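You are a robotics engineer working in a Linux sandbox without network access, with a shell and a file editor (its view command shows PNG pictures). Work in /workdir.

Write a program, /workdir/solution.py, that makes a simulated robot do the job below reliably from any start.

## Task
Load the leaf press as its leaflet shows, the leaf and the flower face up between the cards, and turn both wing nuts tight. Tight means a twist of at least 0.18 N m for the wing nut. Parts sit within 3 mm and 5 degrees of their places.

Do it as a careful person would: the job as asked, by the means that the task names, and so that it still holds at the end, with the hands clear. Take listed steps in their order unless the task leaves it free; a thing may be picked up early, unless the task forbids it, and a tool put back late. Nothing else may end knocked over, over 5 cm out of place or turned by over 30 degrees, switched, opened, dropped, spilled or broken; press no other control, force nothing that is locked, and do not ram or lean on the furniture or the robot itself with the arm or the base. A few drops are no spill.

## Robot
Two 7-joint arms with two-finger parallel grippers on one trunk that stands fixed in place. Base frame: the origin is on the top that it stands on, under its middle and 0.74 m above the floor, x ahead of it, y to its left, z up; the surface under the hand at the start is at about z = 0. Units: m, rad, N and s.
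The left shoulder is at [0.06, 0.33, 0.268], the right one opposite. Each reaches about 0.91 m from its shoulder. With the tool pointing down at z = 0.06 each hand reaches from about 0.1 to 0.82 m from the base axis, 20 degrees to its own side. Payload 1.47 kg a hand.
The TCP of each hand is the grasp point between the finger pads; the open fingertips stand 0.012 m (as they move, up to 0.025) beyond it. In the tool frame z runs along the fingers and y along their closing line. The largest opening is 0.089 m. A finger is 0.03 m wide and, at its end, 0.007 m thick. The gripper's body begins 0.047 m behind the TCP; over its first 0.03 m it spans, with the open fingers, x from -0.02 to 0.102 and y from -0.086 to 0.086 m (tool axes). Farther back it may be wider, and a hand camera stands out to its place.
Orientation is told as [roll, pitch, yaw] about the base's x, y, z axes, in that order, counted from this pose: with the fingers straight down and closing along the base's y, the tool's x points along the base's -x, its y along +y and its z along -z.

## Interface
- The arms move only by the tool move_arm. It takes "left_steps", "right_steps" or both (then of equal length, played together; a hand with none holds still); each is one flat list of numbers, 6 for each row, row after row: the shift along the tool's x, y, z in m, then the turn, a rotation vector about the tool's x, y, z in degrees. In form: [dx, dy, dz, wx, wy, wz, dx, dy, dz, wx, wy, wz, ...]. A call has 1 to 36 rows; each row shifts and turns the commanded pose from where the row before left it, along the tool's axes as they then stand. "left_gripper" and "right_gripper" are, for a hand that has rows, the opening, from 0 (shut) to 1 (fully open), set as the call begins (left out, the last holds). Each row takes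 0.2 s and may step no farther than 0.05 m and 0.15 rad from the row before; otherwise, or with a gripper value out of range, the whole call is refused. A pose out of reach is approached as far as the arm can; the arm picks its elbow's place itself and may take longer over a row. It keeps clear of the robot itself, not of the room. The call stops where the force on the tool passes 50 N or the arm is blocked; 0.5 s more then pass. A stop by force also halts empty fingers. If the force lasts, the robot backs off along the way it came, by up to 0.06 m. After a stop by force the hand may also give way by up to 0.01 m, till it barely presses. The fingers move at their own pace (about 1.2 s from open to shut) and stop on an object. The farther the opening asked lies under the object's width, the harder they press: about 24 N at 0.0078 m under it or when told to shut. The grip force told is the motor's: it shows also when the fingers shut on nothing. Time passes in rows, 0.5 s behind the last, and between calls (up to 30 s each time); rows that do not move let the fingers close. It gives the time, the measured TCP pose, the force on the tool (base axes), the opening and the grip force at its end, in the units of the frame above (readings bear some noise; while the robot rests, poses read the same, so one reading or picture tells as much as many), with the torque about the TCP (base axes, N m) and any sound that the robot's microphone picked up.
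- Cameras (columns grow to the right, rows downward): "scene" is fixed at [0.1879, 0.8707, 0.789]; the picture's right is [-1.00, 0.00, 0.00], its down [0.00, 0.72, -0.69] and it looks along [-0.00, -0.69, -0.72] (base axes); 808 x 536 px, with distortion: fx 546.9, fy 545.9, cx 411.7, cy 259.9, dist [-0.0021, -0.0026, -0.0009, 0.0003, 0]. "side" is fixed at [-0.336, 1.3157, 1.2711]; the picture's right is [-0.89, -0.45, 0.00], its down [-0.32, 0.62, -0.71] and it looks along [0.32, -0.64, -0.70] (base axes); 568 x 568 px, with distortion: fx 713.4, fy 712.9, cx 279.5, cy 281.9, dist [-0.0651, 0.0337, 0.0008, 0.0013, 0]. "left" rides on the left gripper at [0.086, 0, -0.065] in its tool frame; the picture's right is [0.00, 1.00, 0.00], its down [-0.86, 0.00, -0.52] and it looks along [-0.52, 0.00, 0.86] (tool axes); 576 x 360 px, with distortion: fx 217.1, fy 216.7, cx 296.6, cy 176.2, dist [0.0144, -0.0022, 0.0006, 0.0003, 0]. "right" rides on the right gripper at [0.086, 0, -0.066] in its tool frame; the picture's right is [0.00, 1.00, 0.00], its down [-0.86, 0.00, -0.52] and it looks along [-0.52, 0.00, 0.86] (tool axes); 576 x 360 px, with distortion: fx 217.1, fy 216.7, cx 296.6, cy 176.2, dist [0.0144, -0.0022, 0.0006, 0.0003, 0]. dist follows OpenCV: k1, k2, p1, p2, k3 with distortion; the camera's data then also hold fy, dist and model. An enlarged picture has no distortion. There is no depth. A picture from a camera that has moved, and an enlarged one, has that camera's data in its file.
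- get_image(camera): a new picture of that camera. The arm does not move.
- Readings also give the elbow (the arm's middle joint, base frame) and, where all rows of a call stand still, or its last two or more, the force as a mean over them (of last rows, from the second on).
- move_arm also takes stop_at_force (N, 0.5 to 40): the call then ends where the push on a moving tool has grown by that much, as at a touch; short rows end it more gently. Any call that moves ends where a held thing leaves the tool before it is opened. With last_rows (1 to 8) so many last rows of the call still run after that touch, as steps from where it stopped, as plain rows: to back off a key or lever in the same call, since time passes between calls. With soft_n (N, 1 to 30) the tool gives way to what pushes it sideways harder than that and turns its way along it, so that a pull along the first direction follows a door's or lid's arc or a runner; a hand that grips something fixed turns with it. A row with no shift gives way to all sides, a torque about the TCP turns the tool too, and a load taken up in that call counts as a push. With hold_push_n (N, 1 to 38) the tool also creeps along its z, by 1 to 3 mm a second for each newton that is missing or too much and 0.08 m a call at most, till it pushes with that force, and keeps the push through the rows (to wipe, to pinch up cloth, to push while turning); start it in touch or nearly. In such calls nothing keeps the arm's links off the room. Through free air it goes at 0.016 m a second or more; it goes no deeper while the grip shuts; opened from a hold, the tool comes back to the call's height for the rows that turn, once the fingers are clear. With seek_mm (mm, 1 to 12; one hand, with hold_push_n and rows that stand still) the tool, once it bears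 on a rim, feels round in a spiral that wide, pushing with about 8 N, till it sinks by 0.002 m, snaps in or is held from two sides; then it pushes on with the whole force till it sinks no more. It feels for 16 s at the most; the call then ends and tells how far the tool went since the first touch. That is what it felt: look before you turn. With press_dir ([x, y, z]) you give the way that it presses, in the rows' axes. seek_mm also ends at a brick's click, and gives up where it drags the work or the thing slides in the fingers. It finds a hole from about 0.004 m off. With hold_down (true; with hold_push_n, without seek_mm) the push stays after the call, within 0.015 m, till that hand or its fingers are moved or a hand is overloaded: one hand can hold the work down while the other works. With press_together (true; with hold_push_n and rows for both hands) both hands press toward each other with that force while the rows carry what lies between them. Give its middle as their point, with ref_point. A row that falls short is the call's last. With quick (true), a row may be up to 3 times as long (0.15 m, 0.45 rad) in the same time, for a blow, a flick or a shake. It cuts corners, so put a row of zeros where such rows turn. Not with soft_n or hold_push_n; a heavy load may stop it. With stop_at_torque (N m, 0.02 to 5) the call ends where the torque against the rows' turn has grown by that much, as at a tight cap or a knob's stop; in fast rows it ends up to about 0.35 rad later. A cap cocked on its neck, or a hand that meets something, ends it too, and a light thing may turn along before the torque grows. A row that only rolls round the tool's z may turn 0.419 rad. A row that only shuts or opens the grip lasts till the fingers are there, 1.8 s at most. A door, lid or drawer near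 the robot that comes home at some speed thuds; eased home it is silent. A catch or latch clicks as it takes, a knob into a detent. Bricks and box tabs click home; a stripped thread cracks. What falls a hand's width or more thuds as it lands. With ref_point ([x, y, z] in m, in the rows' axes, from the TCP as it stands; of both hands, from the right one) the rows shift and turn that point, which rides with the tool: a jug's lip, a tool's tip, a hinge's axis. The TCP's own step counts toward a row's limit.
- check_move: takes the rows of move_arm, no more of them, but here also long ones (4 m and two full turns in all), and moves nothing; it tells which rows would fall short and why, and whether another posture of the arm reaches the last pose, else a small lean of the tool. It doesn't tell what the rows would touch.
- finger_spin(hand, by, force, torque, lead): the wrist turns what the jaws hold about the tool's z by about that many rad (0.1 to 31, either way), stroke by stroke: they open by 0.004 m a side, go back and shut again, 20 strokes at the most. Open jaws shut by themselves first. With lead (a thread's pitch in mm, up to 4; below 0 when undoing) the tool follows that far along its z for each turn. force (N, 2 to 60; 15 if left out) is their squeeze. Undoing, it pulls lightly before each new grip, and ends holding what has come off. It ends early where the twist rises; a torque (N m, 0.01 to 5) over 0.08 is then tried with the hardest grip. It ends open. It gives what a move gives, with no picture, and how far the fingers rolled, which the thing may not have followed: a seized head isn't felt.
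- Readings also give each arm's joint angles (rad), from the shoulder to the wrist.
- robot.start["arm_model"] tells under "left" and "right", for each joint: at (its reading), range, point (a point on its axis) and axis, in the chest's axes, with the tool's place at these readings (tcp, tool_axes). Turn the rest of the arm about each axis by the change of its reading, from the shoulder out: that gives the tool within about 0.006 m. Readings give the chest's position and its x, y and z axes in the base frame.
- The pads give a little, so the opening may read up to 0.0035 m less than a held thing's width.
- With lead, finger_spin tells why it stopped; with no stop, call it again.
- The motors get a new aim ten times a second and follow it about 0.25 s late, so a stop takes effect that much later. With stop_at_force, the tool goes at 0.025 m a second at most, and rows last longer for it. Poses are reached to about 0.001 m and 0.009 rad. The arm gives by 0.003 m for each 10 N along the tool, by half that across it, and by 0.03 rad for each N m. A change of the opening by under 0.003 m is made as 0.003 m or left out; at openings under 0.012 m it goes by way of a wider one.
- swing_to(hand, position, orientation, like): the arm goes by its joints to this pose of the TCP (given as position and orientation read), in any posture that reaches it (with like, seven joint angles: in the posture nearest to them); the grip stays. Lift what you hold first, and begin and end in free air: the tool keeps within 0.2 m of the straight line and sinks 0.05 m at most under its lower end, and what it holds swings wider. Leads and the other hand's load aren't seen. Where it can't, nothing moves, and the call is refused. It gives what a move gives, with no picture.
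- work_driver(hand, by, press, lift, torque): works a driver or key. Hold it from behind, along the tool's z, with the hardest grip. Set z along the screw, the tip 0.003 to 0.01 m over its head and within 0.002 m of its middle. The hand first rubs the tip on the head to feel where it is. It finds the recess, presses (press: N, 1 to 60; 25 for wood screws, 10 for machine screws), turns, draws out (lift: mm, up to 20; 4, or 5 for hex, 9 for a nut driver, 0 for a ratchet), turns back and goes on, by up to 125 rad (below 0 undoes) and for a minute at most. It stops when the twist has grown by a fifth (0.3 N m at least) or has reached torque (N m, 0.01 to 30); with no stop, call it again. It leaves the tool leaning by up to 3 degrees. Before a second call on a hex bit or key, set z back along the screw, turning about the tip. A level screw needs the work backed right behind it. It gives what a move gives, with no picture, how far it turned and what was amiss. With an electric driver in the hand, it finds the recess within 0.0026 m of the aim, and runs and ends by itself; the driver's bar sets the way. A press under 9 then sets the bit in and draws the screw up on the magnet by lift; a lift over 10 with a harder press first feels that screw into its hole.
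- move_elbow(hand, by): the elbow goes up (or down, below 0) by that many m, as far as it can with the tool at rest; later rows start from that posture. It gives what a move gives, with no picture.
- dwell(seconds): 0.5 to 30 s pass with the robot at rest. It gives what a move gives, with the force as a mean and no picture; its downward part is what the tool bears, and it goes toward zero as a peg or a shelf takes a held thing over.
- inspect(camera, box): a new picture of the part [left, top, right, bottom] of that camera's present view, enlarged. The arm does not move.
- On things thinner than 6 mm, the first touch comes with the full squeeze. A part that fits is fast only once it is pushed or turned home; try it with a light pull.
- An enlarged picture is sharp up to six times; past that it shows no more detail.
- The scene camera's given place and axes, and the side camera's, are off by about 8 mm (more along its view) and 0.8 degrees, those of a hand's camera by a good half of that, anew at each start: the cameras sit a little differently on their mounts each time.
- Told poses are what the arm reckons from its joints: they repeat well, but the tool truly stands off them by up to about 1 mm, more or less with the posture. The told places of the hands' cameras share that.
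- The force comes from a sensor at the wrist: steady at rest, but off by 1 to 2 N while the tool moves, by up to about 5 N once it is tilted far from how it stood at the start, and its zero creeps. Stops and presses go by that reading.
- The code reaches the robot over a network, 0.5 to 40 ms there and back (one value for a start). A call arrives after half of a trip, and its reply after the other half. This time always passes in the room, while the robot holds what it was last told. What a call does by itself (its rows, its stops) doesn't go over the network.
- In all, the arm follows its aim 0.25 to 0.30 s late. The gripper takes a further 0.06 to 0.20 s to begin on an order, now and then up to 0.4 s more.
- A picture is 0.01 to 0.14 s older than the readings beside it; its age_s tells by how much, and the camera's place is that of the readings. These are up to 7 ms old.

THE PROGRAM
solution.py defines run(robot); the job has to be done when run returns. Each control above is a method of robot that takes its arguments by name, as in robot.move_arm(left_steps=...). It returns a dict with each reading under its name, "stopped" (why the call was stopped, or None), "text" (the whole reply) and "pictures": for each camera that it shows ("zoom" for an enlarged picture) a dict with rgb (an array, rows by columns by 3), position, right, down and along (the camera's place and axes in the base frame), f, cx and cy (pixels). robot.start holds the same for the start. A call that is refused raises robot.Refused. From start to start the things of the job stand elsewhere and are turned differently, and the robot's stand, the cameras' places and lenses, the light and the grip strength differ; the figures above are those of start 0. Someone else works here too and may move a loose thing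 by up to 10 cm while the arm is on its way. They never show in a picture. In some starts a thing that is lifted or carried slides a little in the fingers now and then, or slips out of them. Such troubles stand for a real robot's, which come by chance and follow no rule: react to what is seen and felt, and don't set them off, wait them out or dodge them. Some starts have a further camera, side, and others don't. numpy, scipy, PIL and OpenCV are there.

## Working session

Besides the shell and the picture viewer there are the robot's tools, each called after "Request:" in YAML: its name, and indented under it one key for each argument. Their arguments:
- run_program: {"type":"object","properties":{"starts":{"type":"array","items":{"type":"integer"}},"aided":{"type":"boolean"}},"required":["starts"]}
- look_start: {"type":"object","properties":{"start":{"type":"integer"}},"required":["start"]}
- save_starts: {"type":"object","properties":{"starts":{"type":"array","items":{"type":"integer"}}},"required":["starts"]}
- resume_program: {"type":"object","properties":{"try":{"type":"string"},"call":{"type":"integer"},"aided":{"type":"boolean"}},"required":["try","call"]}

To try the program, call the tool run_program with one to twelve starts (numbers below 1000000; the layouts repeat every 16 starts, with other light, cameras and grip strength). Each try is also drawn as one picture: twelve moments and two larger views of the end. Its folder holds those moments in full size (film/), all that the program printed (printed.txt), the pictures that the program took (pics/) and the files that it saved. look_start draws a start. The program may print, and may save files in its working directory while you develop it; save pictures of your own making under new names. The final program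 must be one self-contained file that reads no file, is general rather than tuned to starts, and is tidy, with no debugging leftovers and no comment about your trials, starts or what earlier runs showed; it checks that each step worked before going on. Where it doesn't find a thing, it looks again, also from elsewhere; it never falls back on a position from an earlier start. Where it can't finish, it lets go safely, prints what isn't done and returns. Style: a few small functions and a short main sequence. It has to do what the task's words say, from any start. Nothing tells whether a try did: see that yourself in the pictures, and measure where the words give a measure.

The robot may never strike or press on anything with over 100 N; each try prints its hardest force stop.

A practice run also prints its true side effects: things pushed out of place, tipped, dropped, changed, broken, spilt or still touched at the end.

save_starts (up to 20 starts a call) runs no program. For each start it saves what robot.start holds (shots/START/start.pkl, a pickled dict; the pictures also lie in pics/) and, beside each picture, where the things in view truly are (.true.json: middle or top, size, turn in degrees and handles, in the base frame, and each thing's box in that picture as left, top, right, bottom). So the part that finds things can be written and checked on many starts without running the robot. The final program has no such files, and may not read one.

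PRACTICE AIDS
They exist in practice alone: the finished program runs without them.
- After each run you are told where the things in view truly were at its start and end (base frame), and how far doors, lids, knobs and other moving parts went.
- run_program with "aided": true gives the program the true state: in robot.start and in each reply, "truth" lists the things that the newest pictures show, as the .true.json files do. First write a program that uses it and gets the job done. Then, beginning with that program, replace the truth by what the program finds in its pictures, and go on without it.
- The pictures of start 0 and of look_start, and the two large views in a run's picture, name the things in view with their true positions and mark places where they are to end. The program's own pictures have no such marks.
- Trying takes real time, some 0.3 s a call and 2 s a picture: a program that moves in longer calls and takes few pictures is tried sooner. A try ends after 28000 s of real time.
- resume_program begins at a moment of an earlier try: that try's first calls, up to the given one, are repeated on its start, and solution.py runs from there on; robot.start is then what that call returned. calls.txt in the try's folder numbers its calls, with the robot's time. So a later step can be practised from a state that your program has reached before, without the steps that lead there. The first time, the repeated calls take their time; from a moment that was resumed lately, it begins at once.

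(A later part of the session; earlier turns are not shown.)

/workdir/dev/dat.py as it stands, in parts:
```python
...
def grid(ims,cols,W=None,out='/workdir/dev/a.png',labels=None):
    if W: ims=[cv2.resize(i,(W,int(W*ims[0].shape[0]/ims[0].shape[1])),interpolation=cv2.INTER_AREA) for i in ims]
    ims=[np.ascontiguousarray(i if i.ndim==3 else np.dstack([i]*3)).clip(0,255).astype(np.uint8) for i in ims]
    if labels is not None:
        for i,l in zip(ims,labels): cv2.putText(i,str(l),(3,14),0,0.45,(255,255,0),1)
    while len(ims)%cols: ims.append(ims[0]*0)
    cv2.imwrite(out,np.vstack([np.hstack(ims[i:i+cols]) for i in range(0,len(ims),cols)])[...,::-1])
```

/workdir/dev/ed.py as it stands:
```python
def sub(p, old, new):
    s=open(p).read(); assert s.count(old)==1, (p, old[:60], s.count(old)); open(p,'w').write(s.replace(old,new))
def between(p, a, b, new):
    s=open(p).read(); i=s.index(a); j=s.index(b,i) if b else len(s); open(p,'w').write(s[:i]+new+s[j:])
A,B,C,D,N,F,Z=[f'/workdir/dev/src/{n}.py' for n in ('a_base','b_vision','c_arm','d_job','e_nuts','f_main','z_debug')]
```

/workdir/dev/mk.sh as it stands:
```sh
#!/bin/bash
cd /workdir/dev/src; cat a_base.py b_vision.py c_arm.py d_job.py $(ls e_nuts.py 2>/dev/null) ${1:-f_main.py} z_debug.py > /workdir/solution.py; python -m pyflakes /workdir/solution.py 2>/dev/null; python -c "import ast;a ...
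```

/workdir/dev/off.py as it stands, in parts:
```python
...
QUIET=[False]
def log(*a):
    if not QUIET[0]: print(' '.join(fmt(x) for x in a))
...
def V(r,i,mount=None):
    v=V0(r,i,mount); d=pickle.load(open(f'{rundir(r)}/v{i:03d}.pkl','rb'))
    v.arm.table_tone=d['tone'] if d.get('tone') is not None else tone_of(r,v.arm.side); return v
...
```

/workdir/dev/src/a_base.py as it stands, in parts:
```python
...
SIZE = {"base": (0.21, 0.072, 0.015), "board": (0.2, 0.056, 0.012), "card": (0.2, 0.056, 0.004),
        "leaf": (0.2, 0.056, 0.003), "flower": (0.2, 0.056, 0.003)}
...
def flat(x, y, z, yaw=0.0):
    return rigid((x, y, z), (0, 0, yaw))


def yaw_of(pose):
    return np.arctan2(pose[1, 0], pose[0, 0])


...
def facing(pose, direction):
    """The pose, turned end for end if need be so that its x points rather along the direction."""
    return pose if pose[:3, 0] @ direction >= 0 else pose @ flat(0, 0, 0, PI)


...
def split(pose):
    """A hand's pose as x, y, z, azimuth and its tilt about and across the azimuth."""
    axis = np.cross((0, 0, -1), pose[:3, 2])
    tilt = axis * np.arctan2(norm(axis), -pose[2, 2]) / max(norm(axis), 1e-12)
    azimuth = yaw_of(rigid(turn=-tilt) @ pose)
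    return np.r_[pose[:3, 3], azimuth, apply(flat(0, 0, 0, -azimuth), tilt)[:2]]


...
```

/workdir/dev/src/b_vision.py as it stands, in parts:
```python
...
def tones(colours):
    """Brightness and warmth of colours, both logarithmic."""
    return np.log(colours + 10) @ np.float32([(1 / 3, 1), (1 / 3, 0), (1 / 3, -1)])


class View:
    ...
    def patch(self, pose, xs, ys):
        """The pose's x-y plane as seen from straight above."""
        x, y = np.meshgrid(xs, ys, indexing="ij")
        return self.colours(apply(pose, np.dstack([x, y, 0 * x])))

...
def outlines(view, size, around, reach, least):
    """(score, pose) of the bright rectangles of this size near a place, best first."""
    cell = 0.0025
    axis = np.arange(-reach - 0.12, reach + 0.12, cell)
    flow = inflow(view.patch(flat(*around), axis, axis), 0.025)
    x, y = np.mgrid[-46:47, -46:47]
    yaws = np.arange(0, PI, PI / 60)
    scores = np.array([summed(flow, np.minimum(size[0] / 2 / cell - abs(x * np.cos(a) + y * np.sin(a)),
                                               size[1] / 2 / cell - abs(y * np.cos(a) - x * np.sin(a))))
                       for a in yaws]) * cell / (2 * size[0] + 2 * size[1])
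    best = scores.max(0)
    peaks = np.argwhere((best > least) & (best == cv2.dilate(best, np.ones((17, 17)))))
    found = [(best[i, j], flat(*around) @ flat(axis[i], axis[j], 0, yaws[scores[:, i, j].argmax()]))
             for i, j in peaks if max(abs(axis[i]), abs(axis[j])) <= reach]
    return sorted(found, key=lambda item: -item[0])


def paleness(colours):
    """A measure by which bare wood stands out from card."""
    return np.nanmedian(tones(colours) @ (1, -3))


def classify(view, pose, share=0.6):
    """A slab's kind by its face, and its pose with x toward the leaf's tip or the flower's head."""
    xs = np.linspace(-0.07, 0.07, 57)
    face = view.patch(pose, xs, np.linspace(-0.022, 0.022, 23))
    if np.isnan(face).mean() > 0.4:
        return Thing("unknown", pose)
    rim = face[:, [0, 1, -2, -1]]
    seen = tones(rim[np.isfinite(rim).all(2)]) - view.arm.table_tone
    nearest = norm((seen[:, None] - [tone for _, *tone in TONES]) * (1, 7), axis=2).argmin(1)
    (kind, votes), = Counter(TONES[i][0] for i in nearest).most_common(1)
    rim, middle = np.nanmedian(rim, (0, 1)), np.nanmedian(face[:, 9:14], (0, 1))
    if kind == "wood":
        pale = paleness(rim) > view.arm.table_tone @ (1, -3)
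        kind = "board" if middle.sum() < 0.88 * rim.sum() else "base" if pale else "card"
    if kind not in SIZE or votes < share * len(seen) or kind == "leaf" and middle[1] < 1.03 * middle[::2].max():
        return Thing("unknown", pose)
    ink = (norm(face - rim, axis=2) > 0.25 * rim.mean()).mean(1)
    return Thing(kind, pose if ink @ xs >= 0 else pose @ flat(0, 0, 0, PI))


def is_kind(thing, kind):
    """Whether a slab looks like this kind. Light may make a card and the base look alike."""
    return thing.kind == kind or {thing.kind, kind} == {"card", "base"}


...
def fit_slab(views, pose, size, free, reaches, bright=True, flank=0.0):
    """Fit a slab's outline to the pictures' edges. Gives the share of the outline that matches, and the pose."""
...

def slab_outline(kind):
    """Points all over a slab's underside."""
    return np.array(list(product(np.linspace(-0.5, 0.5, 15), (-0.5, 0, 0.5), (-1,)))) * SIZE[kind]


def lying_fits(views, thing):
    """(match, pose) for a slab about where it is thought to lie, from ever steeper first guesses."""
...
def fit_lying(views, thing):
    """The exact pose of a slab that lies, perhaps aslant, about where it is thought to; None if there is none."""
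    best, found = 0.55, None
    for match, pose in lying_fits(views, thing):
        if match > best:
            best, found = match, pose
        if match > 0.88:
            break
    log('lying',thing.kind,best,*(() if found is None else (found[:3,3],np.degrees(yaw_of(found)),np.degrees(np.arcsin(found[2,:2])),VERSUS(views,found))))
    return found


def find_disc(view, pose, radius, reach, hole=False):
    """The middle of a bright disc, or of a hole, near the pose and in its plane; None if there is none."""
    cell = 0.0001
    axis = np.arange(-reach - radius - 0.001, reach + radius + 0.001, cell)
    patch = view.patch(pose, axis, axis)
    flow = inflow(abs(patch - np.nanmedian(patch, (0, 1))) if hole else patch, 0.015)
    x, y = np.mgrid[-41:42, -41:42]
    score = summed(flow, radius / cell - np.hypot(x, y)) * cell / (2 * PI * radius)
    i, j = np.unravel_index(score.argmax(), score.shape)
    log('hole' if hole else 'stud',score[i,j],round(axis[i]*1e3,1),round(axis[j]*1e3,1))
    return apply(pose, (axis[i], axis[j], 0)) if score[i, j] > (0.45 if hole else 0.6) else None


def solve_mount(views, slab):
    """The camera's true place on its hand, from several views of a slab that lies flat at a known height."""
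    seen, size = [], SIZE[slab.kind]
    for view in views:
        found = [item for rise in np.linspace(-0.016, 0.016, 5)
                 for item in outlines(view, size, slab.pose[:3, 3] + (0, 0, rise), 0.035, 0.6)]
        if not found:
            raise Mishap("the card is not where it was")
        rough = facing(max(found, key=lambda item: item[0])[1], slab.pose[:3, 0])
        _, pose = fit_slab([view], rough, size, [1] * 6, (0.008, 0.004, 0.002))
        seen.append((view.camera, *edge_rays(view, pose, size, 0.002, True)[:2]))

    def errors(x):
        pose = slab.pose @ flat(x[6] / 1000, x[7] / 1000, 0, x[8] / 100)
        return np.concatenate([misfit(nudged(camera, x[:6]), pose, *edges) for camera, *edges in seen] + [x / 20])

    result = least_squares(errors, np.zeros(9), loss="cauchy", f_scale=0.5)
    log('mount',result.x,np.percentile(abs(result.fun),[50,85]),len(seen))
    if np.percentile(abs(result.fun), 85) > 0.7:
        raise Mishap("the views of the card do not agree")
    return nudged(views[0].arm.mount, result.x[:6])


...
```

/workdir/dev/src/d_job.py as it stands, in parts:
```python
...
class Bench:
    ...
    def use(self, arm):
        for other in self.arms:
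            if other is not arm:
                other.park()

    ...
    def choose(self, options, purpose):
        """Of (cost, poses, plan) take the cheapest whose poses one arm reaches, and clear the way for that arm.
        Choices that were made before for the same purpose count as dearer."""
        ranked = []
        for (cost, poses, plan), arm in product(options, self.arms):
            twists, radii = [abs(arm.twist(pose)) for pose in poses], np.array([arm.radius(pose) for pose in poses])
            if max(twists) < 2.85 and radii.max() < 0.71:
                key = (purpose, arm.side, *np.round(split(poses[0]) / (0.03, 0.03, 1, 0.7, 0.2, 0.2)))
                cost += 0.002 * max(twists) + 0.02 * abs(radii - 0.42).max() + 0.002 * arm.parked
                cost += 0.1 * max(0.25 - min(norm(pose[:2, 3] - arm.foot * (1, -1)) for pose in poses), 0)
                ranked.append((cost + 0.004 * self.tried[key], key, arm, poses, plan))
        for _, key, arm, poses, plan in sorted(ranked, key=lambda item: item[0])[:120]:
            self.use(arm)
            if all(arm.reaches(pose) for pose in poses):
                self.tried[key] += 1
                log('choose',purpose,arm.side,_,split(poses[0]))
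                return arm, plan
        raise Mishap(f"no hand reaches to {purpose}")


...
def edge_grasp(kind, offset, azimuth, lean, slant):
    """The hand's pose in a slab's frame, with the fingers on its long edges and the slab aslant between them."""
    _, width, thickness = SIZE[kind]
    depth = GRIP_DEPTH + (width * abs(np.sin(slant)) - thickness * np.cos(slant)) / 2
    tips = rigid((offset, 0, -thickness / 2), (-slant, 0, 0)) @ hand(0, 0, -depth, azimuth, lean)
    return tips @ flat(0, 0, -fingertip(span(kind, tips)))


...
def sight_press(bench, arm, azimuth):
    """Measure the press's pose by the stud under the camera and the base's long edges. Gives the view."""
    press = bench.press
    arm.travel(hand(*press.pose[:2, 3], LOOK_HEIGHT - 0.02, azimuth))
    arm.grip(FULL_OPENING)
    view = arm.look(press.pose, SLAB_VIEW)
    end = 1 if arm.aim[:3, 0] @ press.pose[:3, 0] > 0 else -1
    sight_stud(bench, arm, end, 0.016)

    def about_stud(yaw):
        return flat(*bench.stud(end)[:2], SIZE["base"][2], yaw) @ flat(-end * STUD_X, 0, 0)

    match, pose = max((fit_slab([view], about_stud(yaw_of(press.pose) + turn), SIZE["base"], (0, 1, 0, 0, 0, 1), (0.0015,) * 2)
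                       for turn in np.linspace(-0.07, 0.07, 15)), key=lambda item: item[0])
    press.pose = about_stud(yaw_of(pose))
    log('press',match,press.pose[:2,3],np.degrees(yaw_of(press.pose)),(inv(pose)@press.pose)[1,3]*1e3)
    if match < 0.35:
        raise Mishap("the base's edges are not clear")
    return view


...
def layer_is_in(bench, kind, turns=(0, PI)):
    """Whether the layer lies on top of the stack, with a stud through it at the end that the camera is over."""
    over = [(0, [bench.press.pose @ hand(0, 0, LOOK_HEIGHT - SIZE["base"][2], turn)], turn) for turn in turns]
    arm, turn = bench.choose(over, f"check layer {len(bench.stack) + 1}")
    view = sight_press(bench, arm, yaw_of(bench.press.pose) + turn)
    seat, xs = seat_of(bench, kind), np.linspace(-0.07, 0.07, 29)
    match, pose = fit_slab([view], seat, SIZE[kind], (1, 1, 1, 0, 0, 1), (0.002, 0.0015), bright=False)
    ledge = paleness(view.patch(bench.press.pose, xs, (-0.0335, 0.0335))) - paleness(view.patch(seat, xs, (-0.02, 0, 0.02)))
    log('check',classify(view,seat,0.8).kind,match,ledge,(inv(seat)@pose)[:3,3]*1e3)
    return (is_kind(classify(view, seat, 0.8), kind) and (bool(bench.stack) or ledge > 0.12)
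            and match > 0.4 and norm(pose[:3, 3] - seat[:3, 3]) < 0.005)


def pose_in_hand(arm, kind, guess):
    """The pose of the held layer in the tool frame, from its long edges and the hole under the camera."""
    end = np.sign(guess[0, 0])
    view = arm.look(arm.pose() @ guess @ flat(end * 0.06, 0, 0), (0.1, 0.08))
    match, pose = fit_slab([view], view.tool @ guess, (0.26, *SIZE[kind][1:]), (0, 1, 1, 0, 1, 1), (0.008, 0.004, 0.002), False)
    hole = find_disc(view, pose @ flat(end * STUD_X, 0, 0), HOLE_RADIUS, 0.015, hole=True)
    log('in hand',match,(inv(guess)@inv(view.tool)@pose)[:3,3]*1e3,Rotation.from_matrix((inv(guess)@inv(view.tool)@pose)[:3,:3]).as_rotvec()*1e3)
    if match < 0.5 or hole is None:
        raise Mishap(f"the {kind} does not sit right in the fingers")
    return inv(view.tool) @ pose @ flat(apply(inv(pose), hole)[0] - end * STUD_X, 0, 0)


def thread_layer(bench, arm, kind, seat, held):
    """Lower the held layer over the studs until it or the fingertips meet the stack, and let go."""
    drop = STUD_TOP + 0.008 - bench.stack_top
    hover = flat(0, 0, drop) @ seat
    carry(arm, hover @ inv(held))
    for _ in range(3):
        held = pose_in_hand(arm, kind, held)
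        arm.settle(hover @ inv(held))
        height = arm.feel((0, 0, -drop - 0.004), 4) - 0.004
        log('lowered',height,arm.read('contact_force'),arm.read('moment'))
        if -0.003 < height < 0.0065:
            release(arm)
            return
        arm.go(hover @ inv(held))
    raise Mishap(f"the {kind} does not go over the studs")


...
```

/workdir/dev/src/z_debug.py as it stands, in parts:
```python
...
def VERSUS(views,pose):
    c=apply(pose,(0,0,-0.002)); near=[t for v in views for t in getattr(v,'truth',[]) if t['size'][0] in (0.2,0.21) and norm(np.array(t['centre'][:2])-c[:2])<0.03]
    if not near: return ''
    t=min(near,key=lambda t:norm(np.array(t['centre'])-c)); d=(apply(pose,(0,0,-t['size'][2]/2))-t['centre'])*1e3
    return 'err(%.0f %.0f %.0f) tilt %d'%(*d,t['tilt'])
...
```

```bash
cd /workdir/dev; d=../runs/040_start73; n=$(grep -n "does not lie in the press" $d/log.txt | head -1 | cut -d: -f1); sed -n "$((n-26)),$((n+22))p" $d/log.txt | cut -c1-200; echo ======; d=../runs/040_start77; n=$(grep -n "does not go over" $d/log.txt | head -1 | cut -d: -f1); sed -n "$((n-32)),$((n+3))p" $d/log.txt | cut -c1-200
```

```text
pic 27
pic 28
stud 0.9848 0.2 -1.1
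press 0.9904 [0.2256 0.1476] -13.08 -0.0956
check base 0.6071 -0.06275 [-0.0622 -0.1914  0.8142]
choose take layer 1 right 0.01004 [ 0.1775 -0.0055  0.032  -2.618  -0.     -0.    ]
action load_slab
pic 29
pic 30
stud 0.985 0.2 -0.4
press 1 [0.2258 0.1475] -12.84 0.2382
pic 31
pic 32
lying card 1 [ 0.1795 -0.0064  0.0178] 29.42 [-0.0461  0.3825] err(-0 -0 -0) tilt 0
took 0.0559 0.056 16 0 0.004657 [0.4 0 -0.2]
pic 33
hole 0.9737 -0 0.1
in hand 0.9423 [ 0.0022 -0.5065 -0.1529] [-0.0082 -2.6298  3.2533]
 * 346.9 right [0.2261 0.1476 0.0384 2.9196 0.004  0.004 ] [0.2 0 -0.1] elb 0.516 stopped in row 30 (right hand): the force on the tool changed by as much as was asked; the commanded pose now lies on 
lowered 0.00575 [0.2 0 -0.1] [0.01 0.03 0]
choose check layer 1 right 0.005416 [ 0.2258  0.1475  0.15    2.9175 -0.     -0.    ]
pic 34
pic 35
stud 0.9881 -0.1 -0.1
press 0.9908 [0.2257 0.1474] -12.9 0.1501
check card 0.9732 0.09995 [-0.0258 -0.6556  0.6671]
MISHAP L1 the card does not lie in the press
pic 36
pic 37
pic 38
pic 39
pic 40
pic 41
survey card 0.90(240,464,9) card 0.90(250,380,9) card 0.76(225,145,167) leaf 0.96(222,-82,29) flower 0.93(262,292,9) board 0.95(175,544,29) nut 0.00(403,69,0) nut 0.00(427,164,0) base 0.00(225,145,-12
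choose check layer 1 left 0.006712 [ 0.225   0.1454  0.15   -0.2094 -0.      0.    ]
pic 42
pic 43
stud 0.99 0.5 0.6
press 0.9643 [0.2257 0.1471] -12.74 0.07893
check card 0.9643 0.4415 [-0.0058 -0.6496  1.2771]
choose check layer 1 left 0.008522 [ 0.2257  0.1471  0.15    2.9192 -0.      0.    ]
pic 44
pic 45
stud 0.9896 0.1 0.1
press 0.9911 [0.2258 0.1471] -12.8 0.06298
check card 0.9821 0.08513 [ 0.201  -0.5542  0.8637]
choose look at the card left 0.004712 [ 0.225   0.1454  0.145  -0.2094 -0.     -0.    ]
pic 46
pic 47
======
action restage
choose shift the card right 0.02173 [ 0.3049 -0.2427  0.0343 -0.094   0.0372  0.0002]
grasp -0.015 7.017e-15
pic 87
pic 88
lying card 1 [ 0.2901 -0.2409  0.0193] 174.6 [-0.0123 -2.15  ] err(0 0 0) tilt 2
took 0.056 0.056 21.6 0 0.004657 [0.2 0.7 -1.1]
choose take layer 3 right 0.01072 [ 0.2775 -0.2829  0.033  -0.0524 -0.      0.    ]
action load_slab
pic 89
pic 90
stud 0.9704 -0 -0
press 0.875 [ 0.1701 -0.1524] -13.4 -0.06323
pic 91
pic 92
lying card 1 [ 0.2771 -0.2823  0.0182] 177.4 [-0.0423 -0.3116] err(0 -0 0) tilt 0
took 0.056 0.056 21.7 0 0.004657 [-0.1 -0.3 -0.7]
pic 93
hole 0.7193 -0.1 -0.3
in hand 0.6923 [-0.0027 -0.8994  2.0374] [  0.0166 -40.4072 -14.2302]
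 * 1072 right [ 0.169  -0.1528  0.0448 -0.2206  0.002  -0.042 ] [-0.1 -0.1 -0.6] elb 0.4398 stopped in row 24 (right hand): the force on the tool changed by as much as was asked; the commanded pose no
lowered 0.007187 [-0.1 -0.1 -0.6] [0.03 -0.02 -0.01]
pic 94
hole 0.6784 -0 -0.1
in hand 0.9107 [-0.0137  0.9765 -2.294 ] [-0.0165 35.4092 15.63  ]
 * 1076 right [ 0.1702 -0.1523  0.0716 -0.2356 -0.002  -0.002 ] [0.3 0.2 -1.5] elb 0.4231 stopped in row 8 (right hand): the force on the tool changed by as much as was asked; the commanded pose now l
lowered 0.03169 [0.3 0.2 -1.5] [-0.01 0.06 0]
pic 95
hole 0.7825 0.4 0.3
in hand 0.9074 [ 0.0891 -0.0122 -0.0987] [ 0.0188  1.8616 -0.1091]
 * 1082 right [ 0.1706 -0.152   0.0716 -0.2356 -0.002  -0.002 ] [0.3 -0.1 -1] elb 0.4259 stopped in row 7 (right hand): the force on the tool changed by as much as was asked; the commanded pose now li
lowered 0.03159 [0.3 -0.1 -1] [0.01 0.09 0.01]
MISHAP L3 the card does not go over the studs
pic 96
pic 97
pic 98
```

```bash
cd /workdir/dev; python - <<'E'
from off import *
grid([V('040_start73',i).rgb for i in (27,34,42,44)]+[V('040_start77',i).rgb for i in (93,94,95,92)],2,740,labels=[27,34,42,44,93,94,95,92])
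E
cat t25.py
```

```text
from off import *
import re
QUIET[0]=True
for d in sorted(glob.glob('/workdir/runs/0[23][0189]_start*')):
    r=d.split('/')[-1]
    if r<'029': continue
    pics=[];out=[];n=0
    for l in open(d+'/log.txt'):
        if l.startswith('pic'): pics.append(int(l.split()[1]))
        if l.startswith('press'):
            x=[float(a) for a in re.findall(r'-?\d+\.?\d*(?:e-?\d+)?',l)]; v=V(r,pics[-2]); p=flat(x[1],x[2],0.015,np.radians(x[3]))
            xs=np.linspace(-0.07,0.07,29)
            a=np.nanmedian(tones(v.patch(p,xs,(-0.034,-0.033,0.033,0.034))),(0,1))-v.arm.table_tone; b=np.nanmedian(tones(v.patch(p@flat(0,0,0.004),xs,np.linspace(-0.024,0.024,9))),(0,1))-v.arm.table_tone
            out.append('%.2f'%((a-b)@(1,-3)))
        if l.startswith('DONE L1') or l.startswith('DONE layer 1'): break
    print(r,*out)
```

View /workdir/dev/a.png

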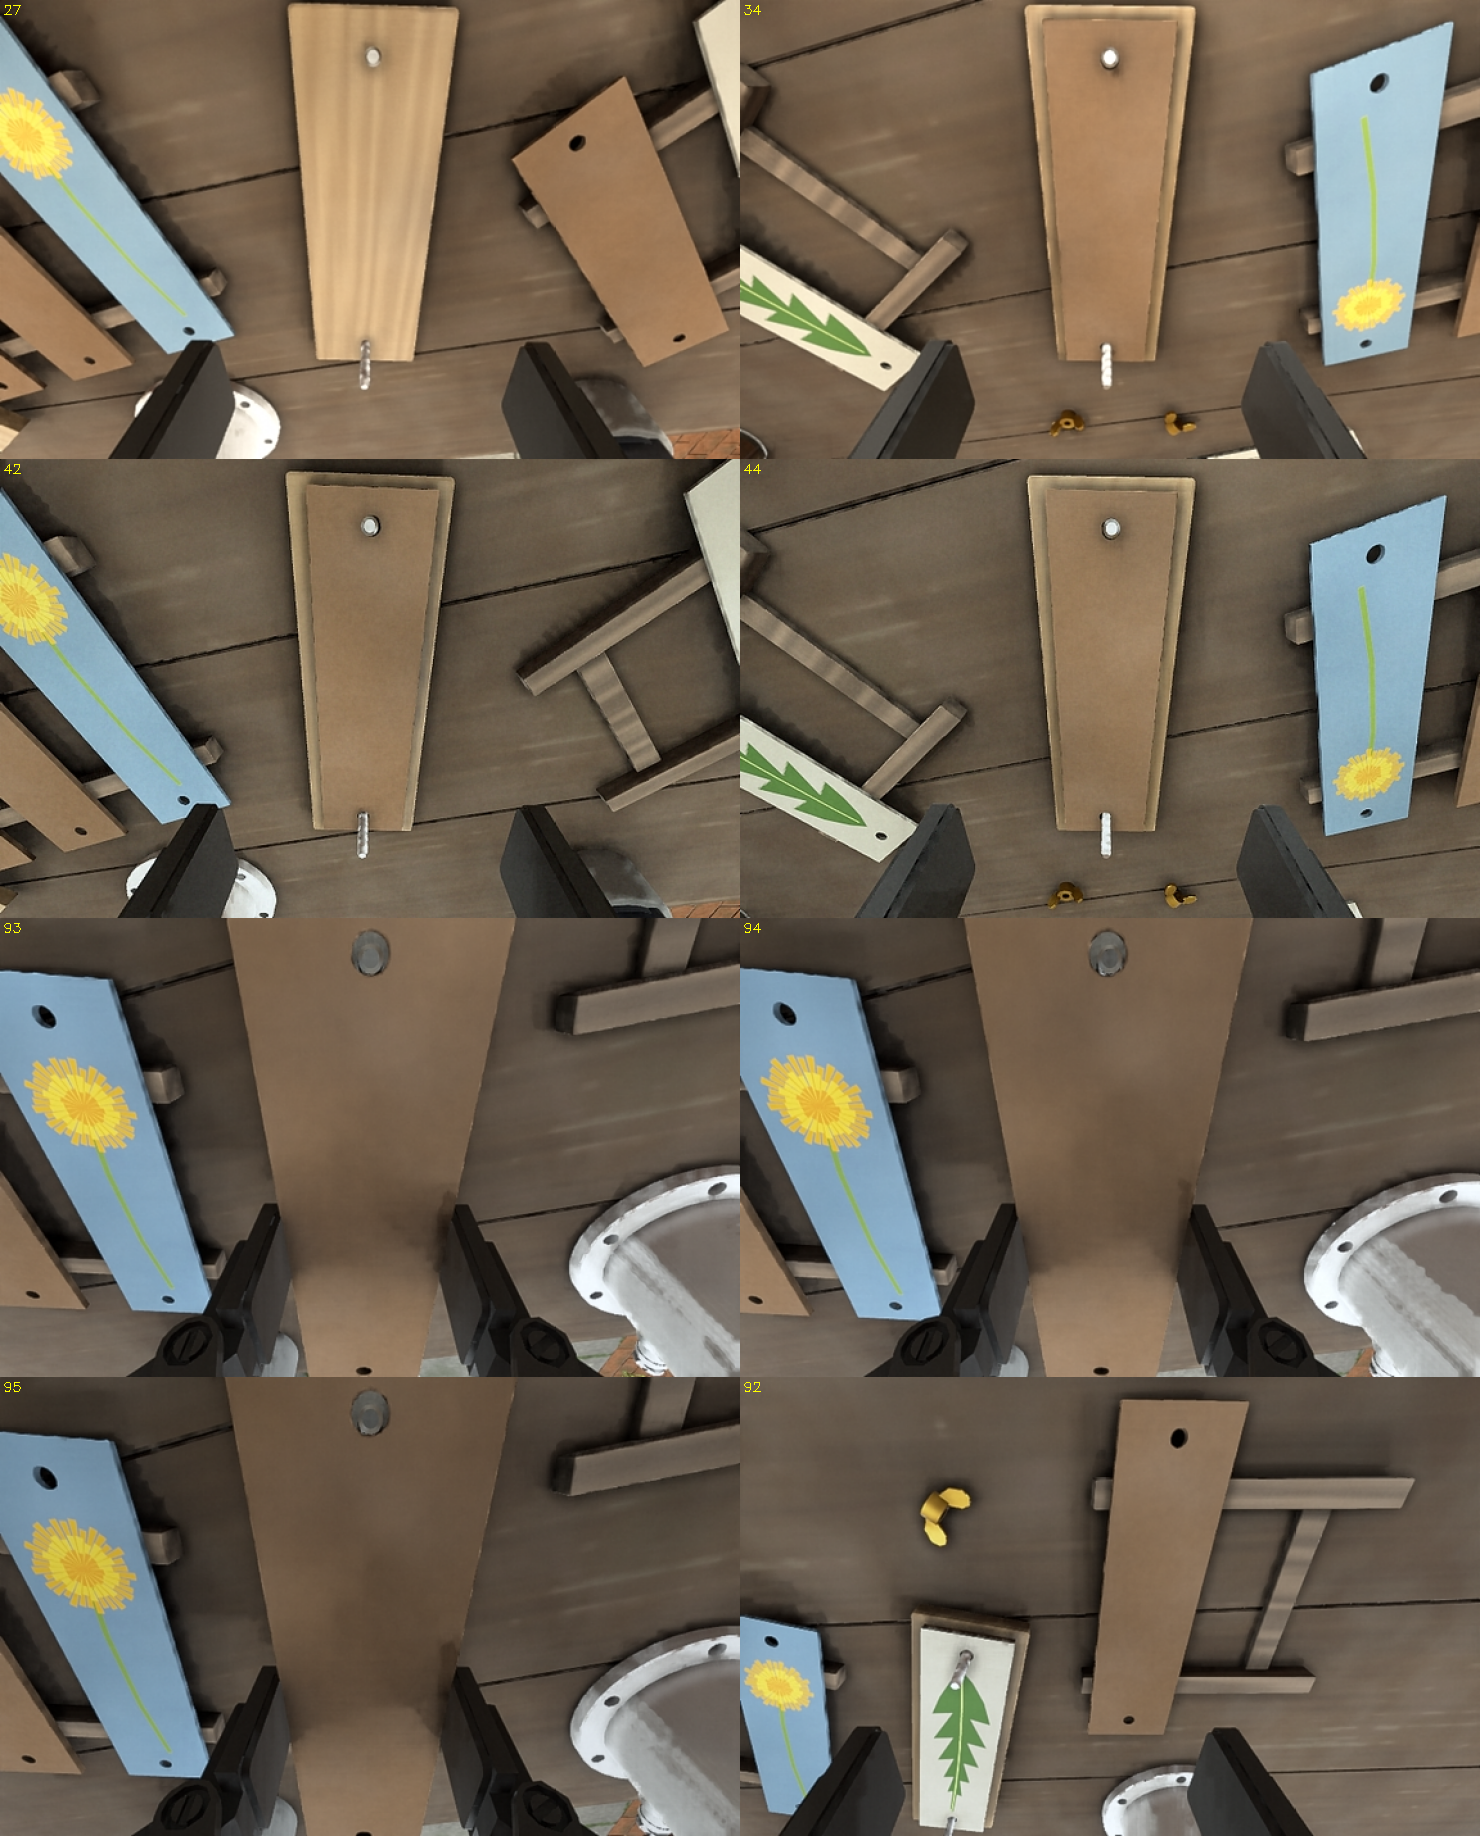

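```bash
cd /workdir/dev; cat > t26.py <<'E'
from off import *
import re
QUIET[0]=True
for d in sorted(glob.glob('/workdir/runs/0[234]*_start*')):
    r=d.split('/')[-1]
    if r<'024' or not glob.glob(d+'/log.txt'): continue
    pics=[];out=[];n=0
    for l in open(d+'/log.txt'):
        if l.startswith('pic'): pics.append(int(l.split()[1]))
        if l.startswith('press'):
            x=[float(a) for a in re.findall(r'-?\d+\.?\d*(?:e-?\d+)?',l)]
            try: v=V(r,pics[-2])
            except Exception as e: break
            p=flat(x[1],x[2],0.015,np.radians(x[3]))
            xs=np.linspace(-0.07,0.07,29); seat=p@flat(0,0,0.004)
            m,pose=fit_slab([v], seat, SIZE['card'], (1, 1, 1, 0, 0, 1), (0.002, 0.0015), bright=False)
            a=np.nanmedian(tones(v.patch(pose,xs,(-0.0295,0.0295)))-tones(v.patch(pose,xs,(-0.0265,0.0265))),0)
            out.append('[%.2f|%.2f %.2f|%.2f %.2f]'%(m,*a[:,0],*a[:,1]))
        if l.startswith('DONE L1') or l.startswith('DONE layer 1'): break
    if out: print(r,*out[:7])
E
python t26.py; grep -h '^in hand' ../runs/0[234]*/log.txt | sed 's/[][]/ /g' | awk '{printf "%.2f %.1f %.1f %.0f %.0f\n",$3,$5,$6,$8,$9}' > ih.txt; wc -l ih.txt; awk '$1<0.8 || $4>12 || $4<-12 || $3>1.2 || $3<-1.2' ih.txt | tr '\n' ';'; echo; grep -h '^hole' ../runs/0[234]*/log.txt | awk '$2<0.6|| $3>1 || $3<-1' | tr '\n' ';'; echo;  grep -h '^lowered' ../runs/0[34]*/log.txt | awk '{printf "%.0f\n",$2*1000}' | sort -n | uniq -c | tr '\n' ';'
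```

```text
029_start32 [0.62|0.00 0.01|0.00 -0.00] [0.96|-0.12 -0.19|-0.04 -0.02]
029_start34 [0.63|-0.03 -0.03|0.01 0.01] [0.95|-0.08 -0.08|-0.12 -0.09]
029_start36 [0.66|0.01 0.01|-0.01 -0.00] [0.93|-0.04 -0.06|-0.16 -0.09]
029_start37 [0.64|-0.03 -0.04|0.01 0.01] [0.84|0.00 -0.13|-0.11 -0.07]
029_start38 [0.65|0.02 0.00|-0.01 0.00] [0.93|-0.01 -0.01|-0.15 -0.13]
029_start42 [0.64|0.01 0.01|-0.00 -0.00] [0.83|-0.09 0.03|-0.14 -0.11]
030_start48 [0.54|-0.02 -0.01|-0.00 0.02] [0.84|-0.01 0.02|-0.13 -0.07]
030_start50 [0.71|-0.00 0.01|0.00 -0.01] [0.95|-0.10 -0.05|-0.12 -0.10]
030_start52 [0.71|-0.03 -0.03|0.00 0.00] [0.94|-0.05 -0.04|-0.16 -0.09]
030_start53 [0.65|-0.03 -0.02|0.01 0.01] [0.92|-0.07 -0.10|-0.12 -0.10]
030_start54 [0.57|-0.02 -0.01|0.00 -0.00] [0.95|-0.01 -0.02|-0.16 -0.12]
030_start58 [0.58|-0.04 -0.03|0.00 0.00] [0.88|-0.09 0.02|-0.13 -0.09]
031_start65 [0.65|0.02 0.01|-0.00 -0.01] [0.67|-0.04 -0.03|0.01 0.02] [0.65|-0.03 -0.03|0.01 0.01] [0.92|0.01 -0.33|-0.08 -0.04]
031_start67 [0.62|-0.03 -0.04|0.01 0.01] [0.63|-0.03 -0.03|0.00 0.01] [0.67|-0.02 -0.03|0.00 0.01] [0.66|-0.02 -0.03|0.00 0.01] [0.88|0.00 -0.29|-0.08 -0.03]
031_start69 [0.62|0.00 0.00|-0.01 -0.00] [0.69|-0.03 -0.03|0.01 0.01] [0.88|-0.05 -0.14|-0.12 -0.08]
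031_start70 [0.62|-0.03 -0.03|0.01 0.00] [0.68|-0.03 -0.03|0.00 0.00] [0.70|-0.04 -0.03|0.01 0.01] [0.66|-0.03 -0.03|0.00 0.00] [0.61|-0.02 -0.03|0.01 0.01]
038_start70 [0.66|0.01 0.02|-0.00 -0.01] [0.62|-0.03 -0.03|0.00 0.00] [0.67|0.01 -0.01|-0.00 -0.00] [0.96|-0.03 -0.02|-0.15 -0.10]
038_start72 [0.54|-0.03 -0.01|0.01 0.00] [0.61|0.00 0.01|-0.00 -0.01]
038_start75 [0.62|-0.02 -0.03|0.00 0.01] [0.58|-0.04 -0.03|-0.00 0.00] [0.91|0.01 -0.28|-0.09 -0.06]
040_start72 [0.59|-0.04 -0.03|0.01 -0.00] [0.58|0.13 0.01|0.05 -0.00] [0.59|-0.04 -0.02|0.01 0.00] [0.97|-0.27 -0.08|0.02 -0.04]
040_start73 [0.62|-0.04 -0.03|0.00 0.01] [0.62|-0.03 -0.03|0.01 0.00] [0.70|-0.04 -0.03|0.02 0.02] [0.99|-0.12 -0.22|-0.02 0.02] [0.96|-0.03 -0.09|-0.14 -0.08] [0.98|-0.13 -0.22|-0.01 -0.00] [0.60|-0.03 -0.02|0.00 0.00]
040_start76 [0.68|-0.02 -0.03|0.01 0.01] [0.60|0.00 0.00|-0.00 -0.00] [0.94|0.01 -0.04|-0.16 -0.13]
040_start77 [0.66|-0.03 -0.03|0.01 0.00] [0.49|0.01 0.00|-0.01 0.00] [0.61|-0.03 -0.03|0.01 0.00] [0.97|-0.13 -0.21|-0.01 0.00]
126 ih.txt
0.78 -0.9 -1.2 5 0;0.78 0.0 -0.2 -5 0;0.72 -0.5 -0.8 14 0;0.90 0.2 1.1 155 -2;0.78 0.5 -2.1 -8 -2;0.91 0.1 -5.5 2 0;0.94 0.1 -2.8 3 1;0.88 1.4 -1.5 -2 3;0.75 0.1 -1.1 4 -0;0.70 0.1 -1.2 11 -4;0.70 -0.1 -0.9 15 -1;0.78 0.8 0.4 -1 2;0.78 0.5 -1.4 -2 3;0.90 0.9 -0.4 -13 -9;0.75 -0.2 -0.1 -4 -0;0.85 0.8 -1.3 -1 -1;0.69 -0.9 2.0 -40 -14;0.91 1.0 -2.3 35 16;
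hole 0.9859 1.5 -0.5;hole 0.9184 -1.2 -0.4;hole 0.7519 1.1 -0;hole 0.5635 -0.1 0.6;hole 0.5682 -0.6 -0.5;hole 0.6808 1.2 0.3;
      1 -3;      1 -1;      2 0;     13 1;      7 2;     22 3;     23 4;      9 5;      3 6;      1 7;      2 32;
```

```bash
cd /workdir/dev; cp -r src src_040; python - <<'E'
from ed import *
sub(D,'''    ledge = paleness(view.patch(bench.press.pose, xs, (-0.0335, 0.0335))) - paleness(view.patch(seat, xs, (-0.02, 0, 0.02)))
    log('check',classify(view,seat,0.8).kind,match,ledge,(inv(seat)@pose)[:3,3]*1e3)
    return (is_kind(classify(view, seat, 0.8), kind) and (bool(bench.stack) or ledge > 0.12)
''','''    outside, inside = [tones(view.patch(pose, xs, (-y, y))) for y in SIZE[kind][1] / 2 + np.array([0.0015, -0.0015])]
    stands_out = np.mean(abs(np.nanmedian(outside - inside, 0)) @ (1, 2)) > 0.125
    log('check',classify(view,seat,0.8).kind,match,np.mean(abs(np.nanmedian(outside - inside, 0)) @ (1, 2)),(inv(seat)@pose)[:3,3]*1e3)
    return (is_kind(classify(view, seat, 0.8), kind) and (stands_out or bool(bench.stack))
''')
sub(D,'''    match, pose = fit_slab([view], view.tool @ guess, (0.26, *SIZE[kind][1:]), (0, 1, 1, 0, 1, 1), (0.008, 0.004, 0.002), False)
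''','''    match, pose = best([fit_slab([view], view.tool @ guess, (0.26, *SIZE[kind][1:]), (0, 1, 1, 0, 1, 1), reaches, False)
                        for reaches in ((0.002, 0.002), (0.008, 0.004, 0.002))])
''')
sub(D,'''    match, pose = max((fit_slab([view], about_stud(yaw_of(press.pose) + turn), SIZE["base"], (0, 1, 0, 0, 0, 1), (0.0015,) * 2)
                       for turn in np.linspace(-0.07, 0.07, 15)), key=lambda item: item[0])
''','''    match, pose = best([fit_slab([view], about_stud(yaw), SIZE["base"], (0, 1, 0, 0, 0, 1), (0.0015, 0.0015))
                        for yaw in yaw_of(press.pose) + np.linspace(-0.07, 0.07, 15)])
''')
sub(D,"if -0.003 < height < 0.0065:","if -0.004 < height < 0.009:")
sub(B,'''def slab_outline(kind):''','''def best(fits):
    return max(fits, key=lambda fit: fit[0])


def slab_outline(kind):''')
sub(B,'facing(max(found, key=lambda item: item[0])[1],','facing(best(found)[1],')
sub(B,'''    best = scores.max(0)
    peaks = np.argwhere((best > least) & (best == cv2.dilate(best, np.ones((17, 17)))))
    found = [(best[i, j], flat''','''    top = scores.max(0)
    peaks = np.argwhere((top > least) & (top == cv2.dilate(top, np.ones((17, 17)))))
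    found = [(top[i, j], flat''')
between(B,'    best, found = 0.55, None','def find_disc','''    fits = [(0.55, None)]
    for fit in lying_fits(views, thing):
        fits.append(fit)
        if fit[0] > 0.88:
            break
    _, found = best(fits)
    log('lying',thing.kind,_,*(() if found is None else (found[:3,3],np.degrees(yaw_of(found)),np.degrees(np.arcsin(found[2,:2])),VERSUS(views,found))))
    return found


''')
sub(B,'''def paleness(colours):
    """A measure by which bare wood stands out from card."""
    return np.nanmedian(tones(colours) @ (1, -3))


''','')
sub(B,"pale = paleness(rim) > view.arm.table_tone @ (1, -3)","pale = (tones(rim) - view.arm.table_tone) @ (1, -3) > 0")
sub(D,'''        for _, key, arm, poses, plan in sorted(ranked, key=lambda item: item[0])[:120]:
            self.use(arm)
            if all(arm.reaches(pose) for pose in poses):
''','''        checked = {}

        def reached(arm, pose):
            if (arm, pose.tobytes()) not in checked:
                self.use(arm)
                checked[arm, pose.tobytes()] = arm.reaches(pose)
            return checked[arm, pose.tobytes()]

        for _, key, arm, poses, plan in sorted(ranked, key=lambda item: item[0]):
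            if all(reached(arm, pose) for pose in poses):
                self.use(arm)
''')
sub(D,"log('choose',purpose,arm.side,_,split(poses[0]))","log('choose',purpose,arm.side,_,split(poses[0]),len(checked))")
E
cat > t27.py <<'E'
from off import *
v=V('040_start77',93)
guess=inv(edge_grasp('card',0,0,0,0))
for reaches in ((0.002, 0.002), (0.008, 0.004, 0.002)):
    m,p=fit_slab([v], v.tool @ guess, (0.26, *SIZE['card'][1:]), (0, 1, 1, 0, 1, 1), reaches, False)
    e=inv(guess)@inv(v.tool)@p; print(m,e[:3,3]*1e3,Rotation.from_matrix(e[:3,:3]).as_rotvec()*1e3)
E
python t27.py; ./mk.sh
```

```text
0.875 [0.0002 0.028  1.1284] [-0.001   7.0787  1.8479]
0.7037037037037037 [0.01   0.9092 3.1606] [ -0.0416  38.4432 -11.8853]
```

```bash
cd /workdir/dev; sed -i 's/^SLABS, NUTS = .*/SLABS, NUTS = False, True/' src/m_drop.py; ./mk.sh m_drop.py
```

```text
(no output)
```

Request:
run_program:
  starts: [88,89,91,92]
  aided: true

```text
start 88: the program ran to its end; ended at 3865 s after 2141 calls; force stops 0; side effects: none; picture: runs/042_start88/film.png
truly, at the start (base frame, m): press base middle [0.202, -0.046, 0.027], turned 47.0 degrees; corrugated card middle [0.294, 0.209, 0.016], turned 1.0 degrees; leaf blotter middle [0.296, -0.36, 0.016], turned -2.0 degrees; corrugated card middle [0.292, 0.295, 0.016], turned 1.0 degrees; flower blotter middle [0.295, 0.123, 0.016], turned 1.0 degrees; corrugated card middle [0.299, -0.274, 0.016], turned -2.0 degrees; top board middle [0.448, 0.473, 0.006], turned -179.0 degrees; wing nut middle [0.337, -0.096, 0.007], turned -25.0 degrees; wing nut middle [0.423, -0.118, 0.007], turned 31.0 degrees; leaf press leaflet middle [0.567, 0.026, 0.133], turned -93.0 degrees; long slatted rest middle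 [0.293, 0.252, 0.007], turned -89.0 degrees; short slatted rest middle [0.297, -0.317, 0.007], turned -92.0 degrees; root brew flagon middle [0.377, -0.475, 0.068], turned -90.0 degrees; airlock bell middle [0.252, -0.425, 0.016], turned -90.0 degrees
truly, at the end (base frame, m): press base middle [0.197, -0.034, 0.027], turned 48.0 degrees; corrugated card middle [0.197, -0.034, 0.032], turned -132.0 degrees; leaf blotter middle [0.197, -0.035, 0.021], turned 48.0 degrees; corrugated card middle [0.198, -0.034, 0.025], turned -132.0 degrees; flower blotter middle [0.197, -0.035, 0.028], turned 48.0 degrees; corrugated card middle [0.196, -0.034, 0.018], turned 48.0 degrees; top board middle [0.197, -0.034, 0.04], turned 48.0 degrees; wing nut middle [0.232, -0.063, 0.009], turned -144.0 degrees; wing nut middle [0.255, 0.029, 0.055], turned 175.0 degrees; red airlock middle [0.417, -0.652, 0.051], turned -90.0 degrees; short slatted rest middle [0.297, -0.317, 0.007], turned -92.0 degrees; airlock block middle [0.417, -0.69, 0.017], turned -90.0 degrees; long slatted rest middle [0.293, 0.252, 0.007], turned -89.0 degrees; root brew flagon middle [0.377, -0.475, 0.068], turned -90.0 degrees; yellow airlock cap middle [0.417, -0.56, 0.006], turned -90.0 degrees; yellow bung middle [0.262, -0.495, 0.014], turned -90.0 degrees
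Not done: N2 and all after it.

start 89: the program ran to its end; ended at 2842 s after 1500 calls; force stops 0; side effects: none; picture: runs/042_start89/film.png
truly, at the start (base frame, m): press base middle [0.226, 0.147, 0.027], turned -13.0 degrees; corrugated card middle [0.252, 0.381, 0.016], turned 8.0 degrees; leaf blotter middle [0.222, -0.082, 0.016], turned 30.0 degrees; corrugated card middle [0.241, 0.466, 0.016], turned 8.0 degrees; flower blotter middle [0.263, 0.295, 0.016], turned 8.0 degrees; corrugated card middle [0.18, -0.007, 0.016], turned 30.0 degrees; top board middle [0.181, 0.546, 0.02], turned -150.0 degrees; wing nut middle [0.428, 0.167, 0.007], turned -141.0 degrees; wing nut middle [0.405, 0.07, 0.009], turned -81.0 degrees; leaf press leaflet middle [0.602, 0.13, 0.133], turned -81.0 degrees; short slatted rest middle [0.201, -0.044, 0.007], turned -60.0 degrees; safe roof middle [0.172, 0.945, 0.017], turned -90.0 degrees; root brew flagon middle [0.377, -0.275, 0.068], turned -90.0 degrees; airlock bell middle [0.252, -0.225, 0.016], turned -90.0 degrees; mesh screen middle [0.357, 0.861, 0.06], turned 0.0 degrees; mesh screen middle [0.357, 0.897, 0.06], turned 0.0 degrees
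truly, at the end (base frame, m): press base middle [0.225, 0.149, 0.027], turned -12.0 degrees; corrugated card middle [0.225, 0.15, 0.032], turned -12.0 degrees; leaf blotter middle [0.226, 0.149, 0.021], turned -12.0 degrees; corrugated card middle [0.224, 0.149, 0.025], turned -12.0 degrees; flower blotter middle [0.225, 0.149, 0.028], turned -12.0 degrees; corrugated card middle [0.225, 0.149, 0.018], turned -12.0 degrees; top board middle [0.225, 0.149, 0.04], turned 168.0 degrees; wing nut middle [0.428, 0.167, 0.007], turned -141.0 degrees; wing nut middle [0.343, 0.068, 0.007], turned -22.0 degrees; short slatted rest middle [0.201, -0.044, 0.007], turned -60.0 degrees; leaf press leaflet middle [0.602, 0.13, 0.133], turned -81.0 degrees; mesh screen middle [0.357, 0.861, 0.06], turned 0.0 degrees; mesh screen middle [0.357, 0.897, 0.06], turned 0.0 degrees; root brew flagon middle [0.377, -0.275, 0.068], turned -90.0 degrees; long slatted rest middle [0.247, 0.423, 0.007], turned -82.0 degrees; mesh screen middle [0.357, 0.933, 0.06], turned 0.0 degrees
Not done: N1 and all after it.

start 91: the program ran to its end; ended at 3320 s after 1768 calls; force stops 0; side effects: press board is still touched; picture: runs/042_start91/film.png
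truly, at the start (base frame, m): press base middle [0.196, -0.077, 0.027], turned 111.0 degrees; corrugated card middle [0.224, 0.185, 0.016], turned -9.0 degrees; leaf blotter middle [0.25, -0.355, 0.016], turned 6.0 degrees; corrugated card middle [0.238, 0.27, 0.016], turned -9.0 degrees; flower blotter middle [0.21, 0.1, 0.016], turned -9.0 degrees; corrugated card middle [0.241, -0.27, 0.016], turned 6.0 degrees; top board middle [0.234, 0.372, 0.02], turned 175.0 degrees; wing nut middle [0.334, -0.087, 0.007], turned -50.0 degrees; wing nut middle [0.319, -0.144, 0.007], turned 7.0 degrees; leaf press leaflet middle [0.556, -0.135, 0.133], turned -85.0 degrees; short slatted rest middle [0.245, -0.312, 0.007], turned -84.0 degrees; long slatted rest middle [0.231, 0.227, 0.007], turned -99.0 degrees; root brew flagon middle [0.327, -0.525, 0.068], turned -90.0 degrees; airlock bell middle [0.202, -0.475, 0.016], turned -90.0 degrees
truly, at the end (base frame, m): press base middle [0.147, -0.077, 0.027], turned 132.0 degrees; corrugated card middle [0.148, -0.077, 0.018], turned -48.0 degrees; leaf blotter middle [0.148, -0.077, 0.021], turned -48.0 degrees; corrugated card middle [0.148, -0.077, 0.025], turned -48.0 degrees; flower blotter middle [0.147, -0.078, 0.028], turned -48.0 degrees; corrugated card middle [0.148, -0.077, 0.032], turned -49.0 degrees; top board middle [0.148, -0.077, 0.04], turned 132.0 degrees; wing nut middle [0.334, -0.087, 0.007], turned -50.0 degrees; wing nut middle [0.254, -0.118, 0.007], turned 42.0 degrees; short slatted rest middle [0.245, -0.312, 0.007], turned -84.0 degrees; mesh screen middle [0.307, 0.719, 0.06], turned 0.0 degrees; mesh screen middle [0.307, 0.683, 0.06], turned 0.0 degrees; mesh screen middle [0.307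, 0.647, 0.06], turned 0.0 degrees; leaf press leaflet middle [0.556, -0.135, 0.133], turned -85.0 degrees; mesh screen middle [0.307, 0.611, 0.06], turned 0.0 degrees; long slatted rest middle [0.231, 0.227, 0.007], turned -99.0 degrees
Not done: N1 and all after it.

start 92: the program ran to its end; ended at 2473 s after 1430 calls; force stops 0; side effects: none; picture: runs/042_start92/film.png
truly, at the start (base frame, m): press base middle [0.095, -0.178, 0.027], turned 148.0 degrees; corrugated card middle [0.3, 0.05, 0.016], turned -2.0 degrees; leaf blotter middle [0.229, -0.472, 0.016], turned -14.0 degrees; corrugated card middle [0.303, 0.136, 0.016], turned -2.0 degrees; flower blotter middle [0.296, -0.036, 0.016], turned -2.0 degrees; corrugated card middle [0.251, -0.388, 0.016], turned -14.0 degrees; top board middle [0.197, 0.27, 0.006], turned 60.0 degrees; wing nut middle [0.374, -0.173, 0.007], turned 145.0 degrees; wing nut middle [0.354, -0.297, 0.007], turned -96.0 degrees; leaf press leaflet middle [0.546, -0.193, 0.133], turned -85.0 degrees; root brew flagon middle [0.327, -0.625, 0.068], turned -90.0 degrees; long slatted rest middle [0.302, 0.093, 0.007], turned -92.0 degrees; short slatted rest middle [0.24, -0.43, 0.007], turned -104.0 degrees; airlock bell middle [0.202, -0.575, 0.016], turned -90.0 degrees; yellow airlock cap middle [0.367, -0.71, 0.006], turned -90.0 degrees; yellow bung middle [0.212, -0.645, 0.014], turned -90.0 degrees
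truly, at the end (base frame, m): press base middle [0.194, -0.148, 0.027], turned 155.0 degrees; corrugated card middle [0.193, -0.147, 0.032], turned -25.0 degrees; leaf blotter middle [0.194, -0.147, 0.021], turned -25.0 degrees; corrugated card middle [0.194, -0.147, 0.025], turned -25.0 degrees; flower blotter middle [0.194, -0.147, 0.028], turned -25.0 degrees; corrugated card middle [0.195, -0.147, 0.018], turned -25.0 degrees; top board middle [0.194, -0.148, 0.04], turned -25.0 degrees; wing nut middle [0.282, -0.136, 0.009], turned -90.0 degrees; wing nut middle [0.265, -0.11, 0.007], turned -175.0 degrees; leaf press leaflet middle [0.546, -0.193, 0.133], turned -85.0 degrees; short slatted rest middle [0.24, -0.43, 0.007], turned -104.0 degrees; long slatted rest middle [0.302, 0.093, 0.007], turned -92.0 degrees; mesh screen middle [0.307, 0.619, 0.06], turned 0.0 degrees; mesh screen middle [0.307, 0.583, 0.06], turned 0.0 degrees; mesh screen middle [0.307, 0.547, 0.06], turned 0.0 degrees; mesh screen middle [0.307, 0.511, 0.06], turned 0.0 degrees
Not done: N1 and all after it.
```

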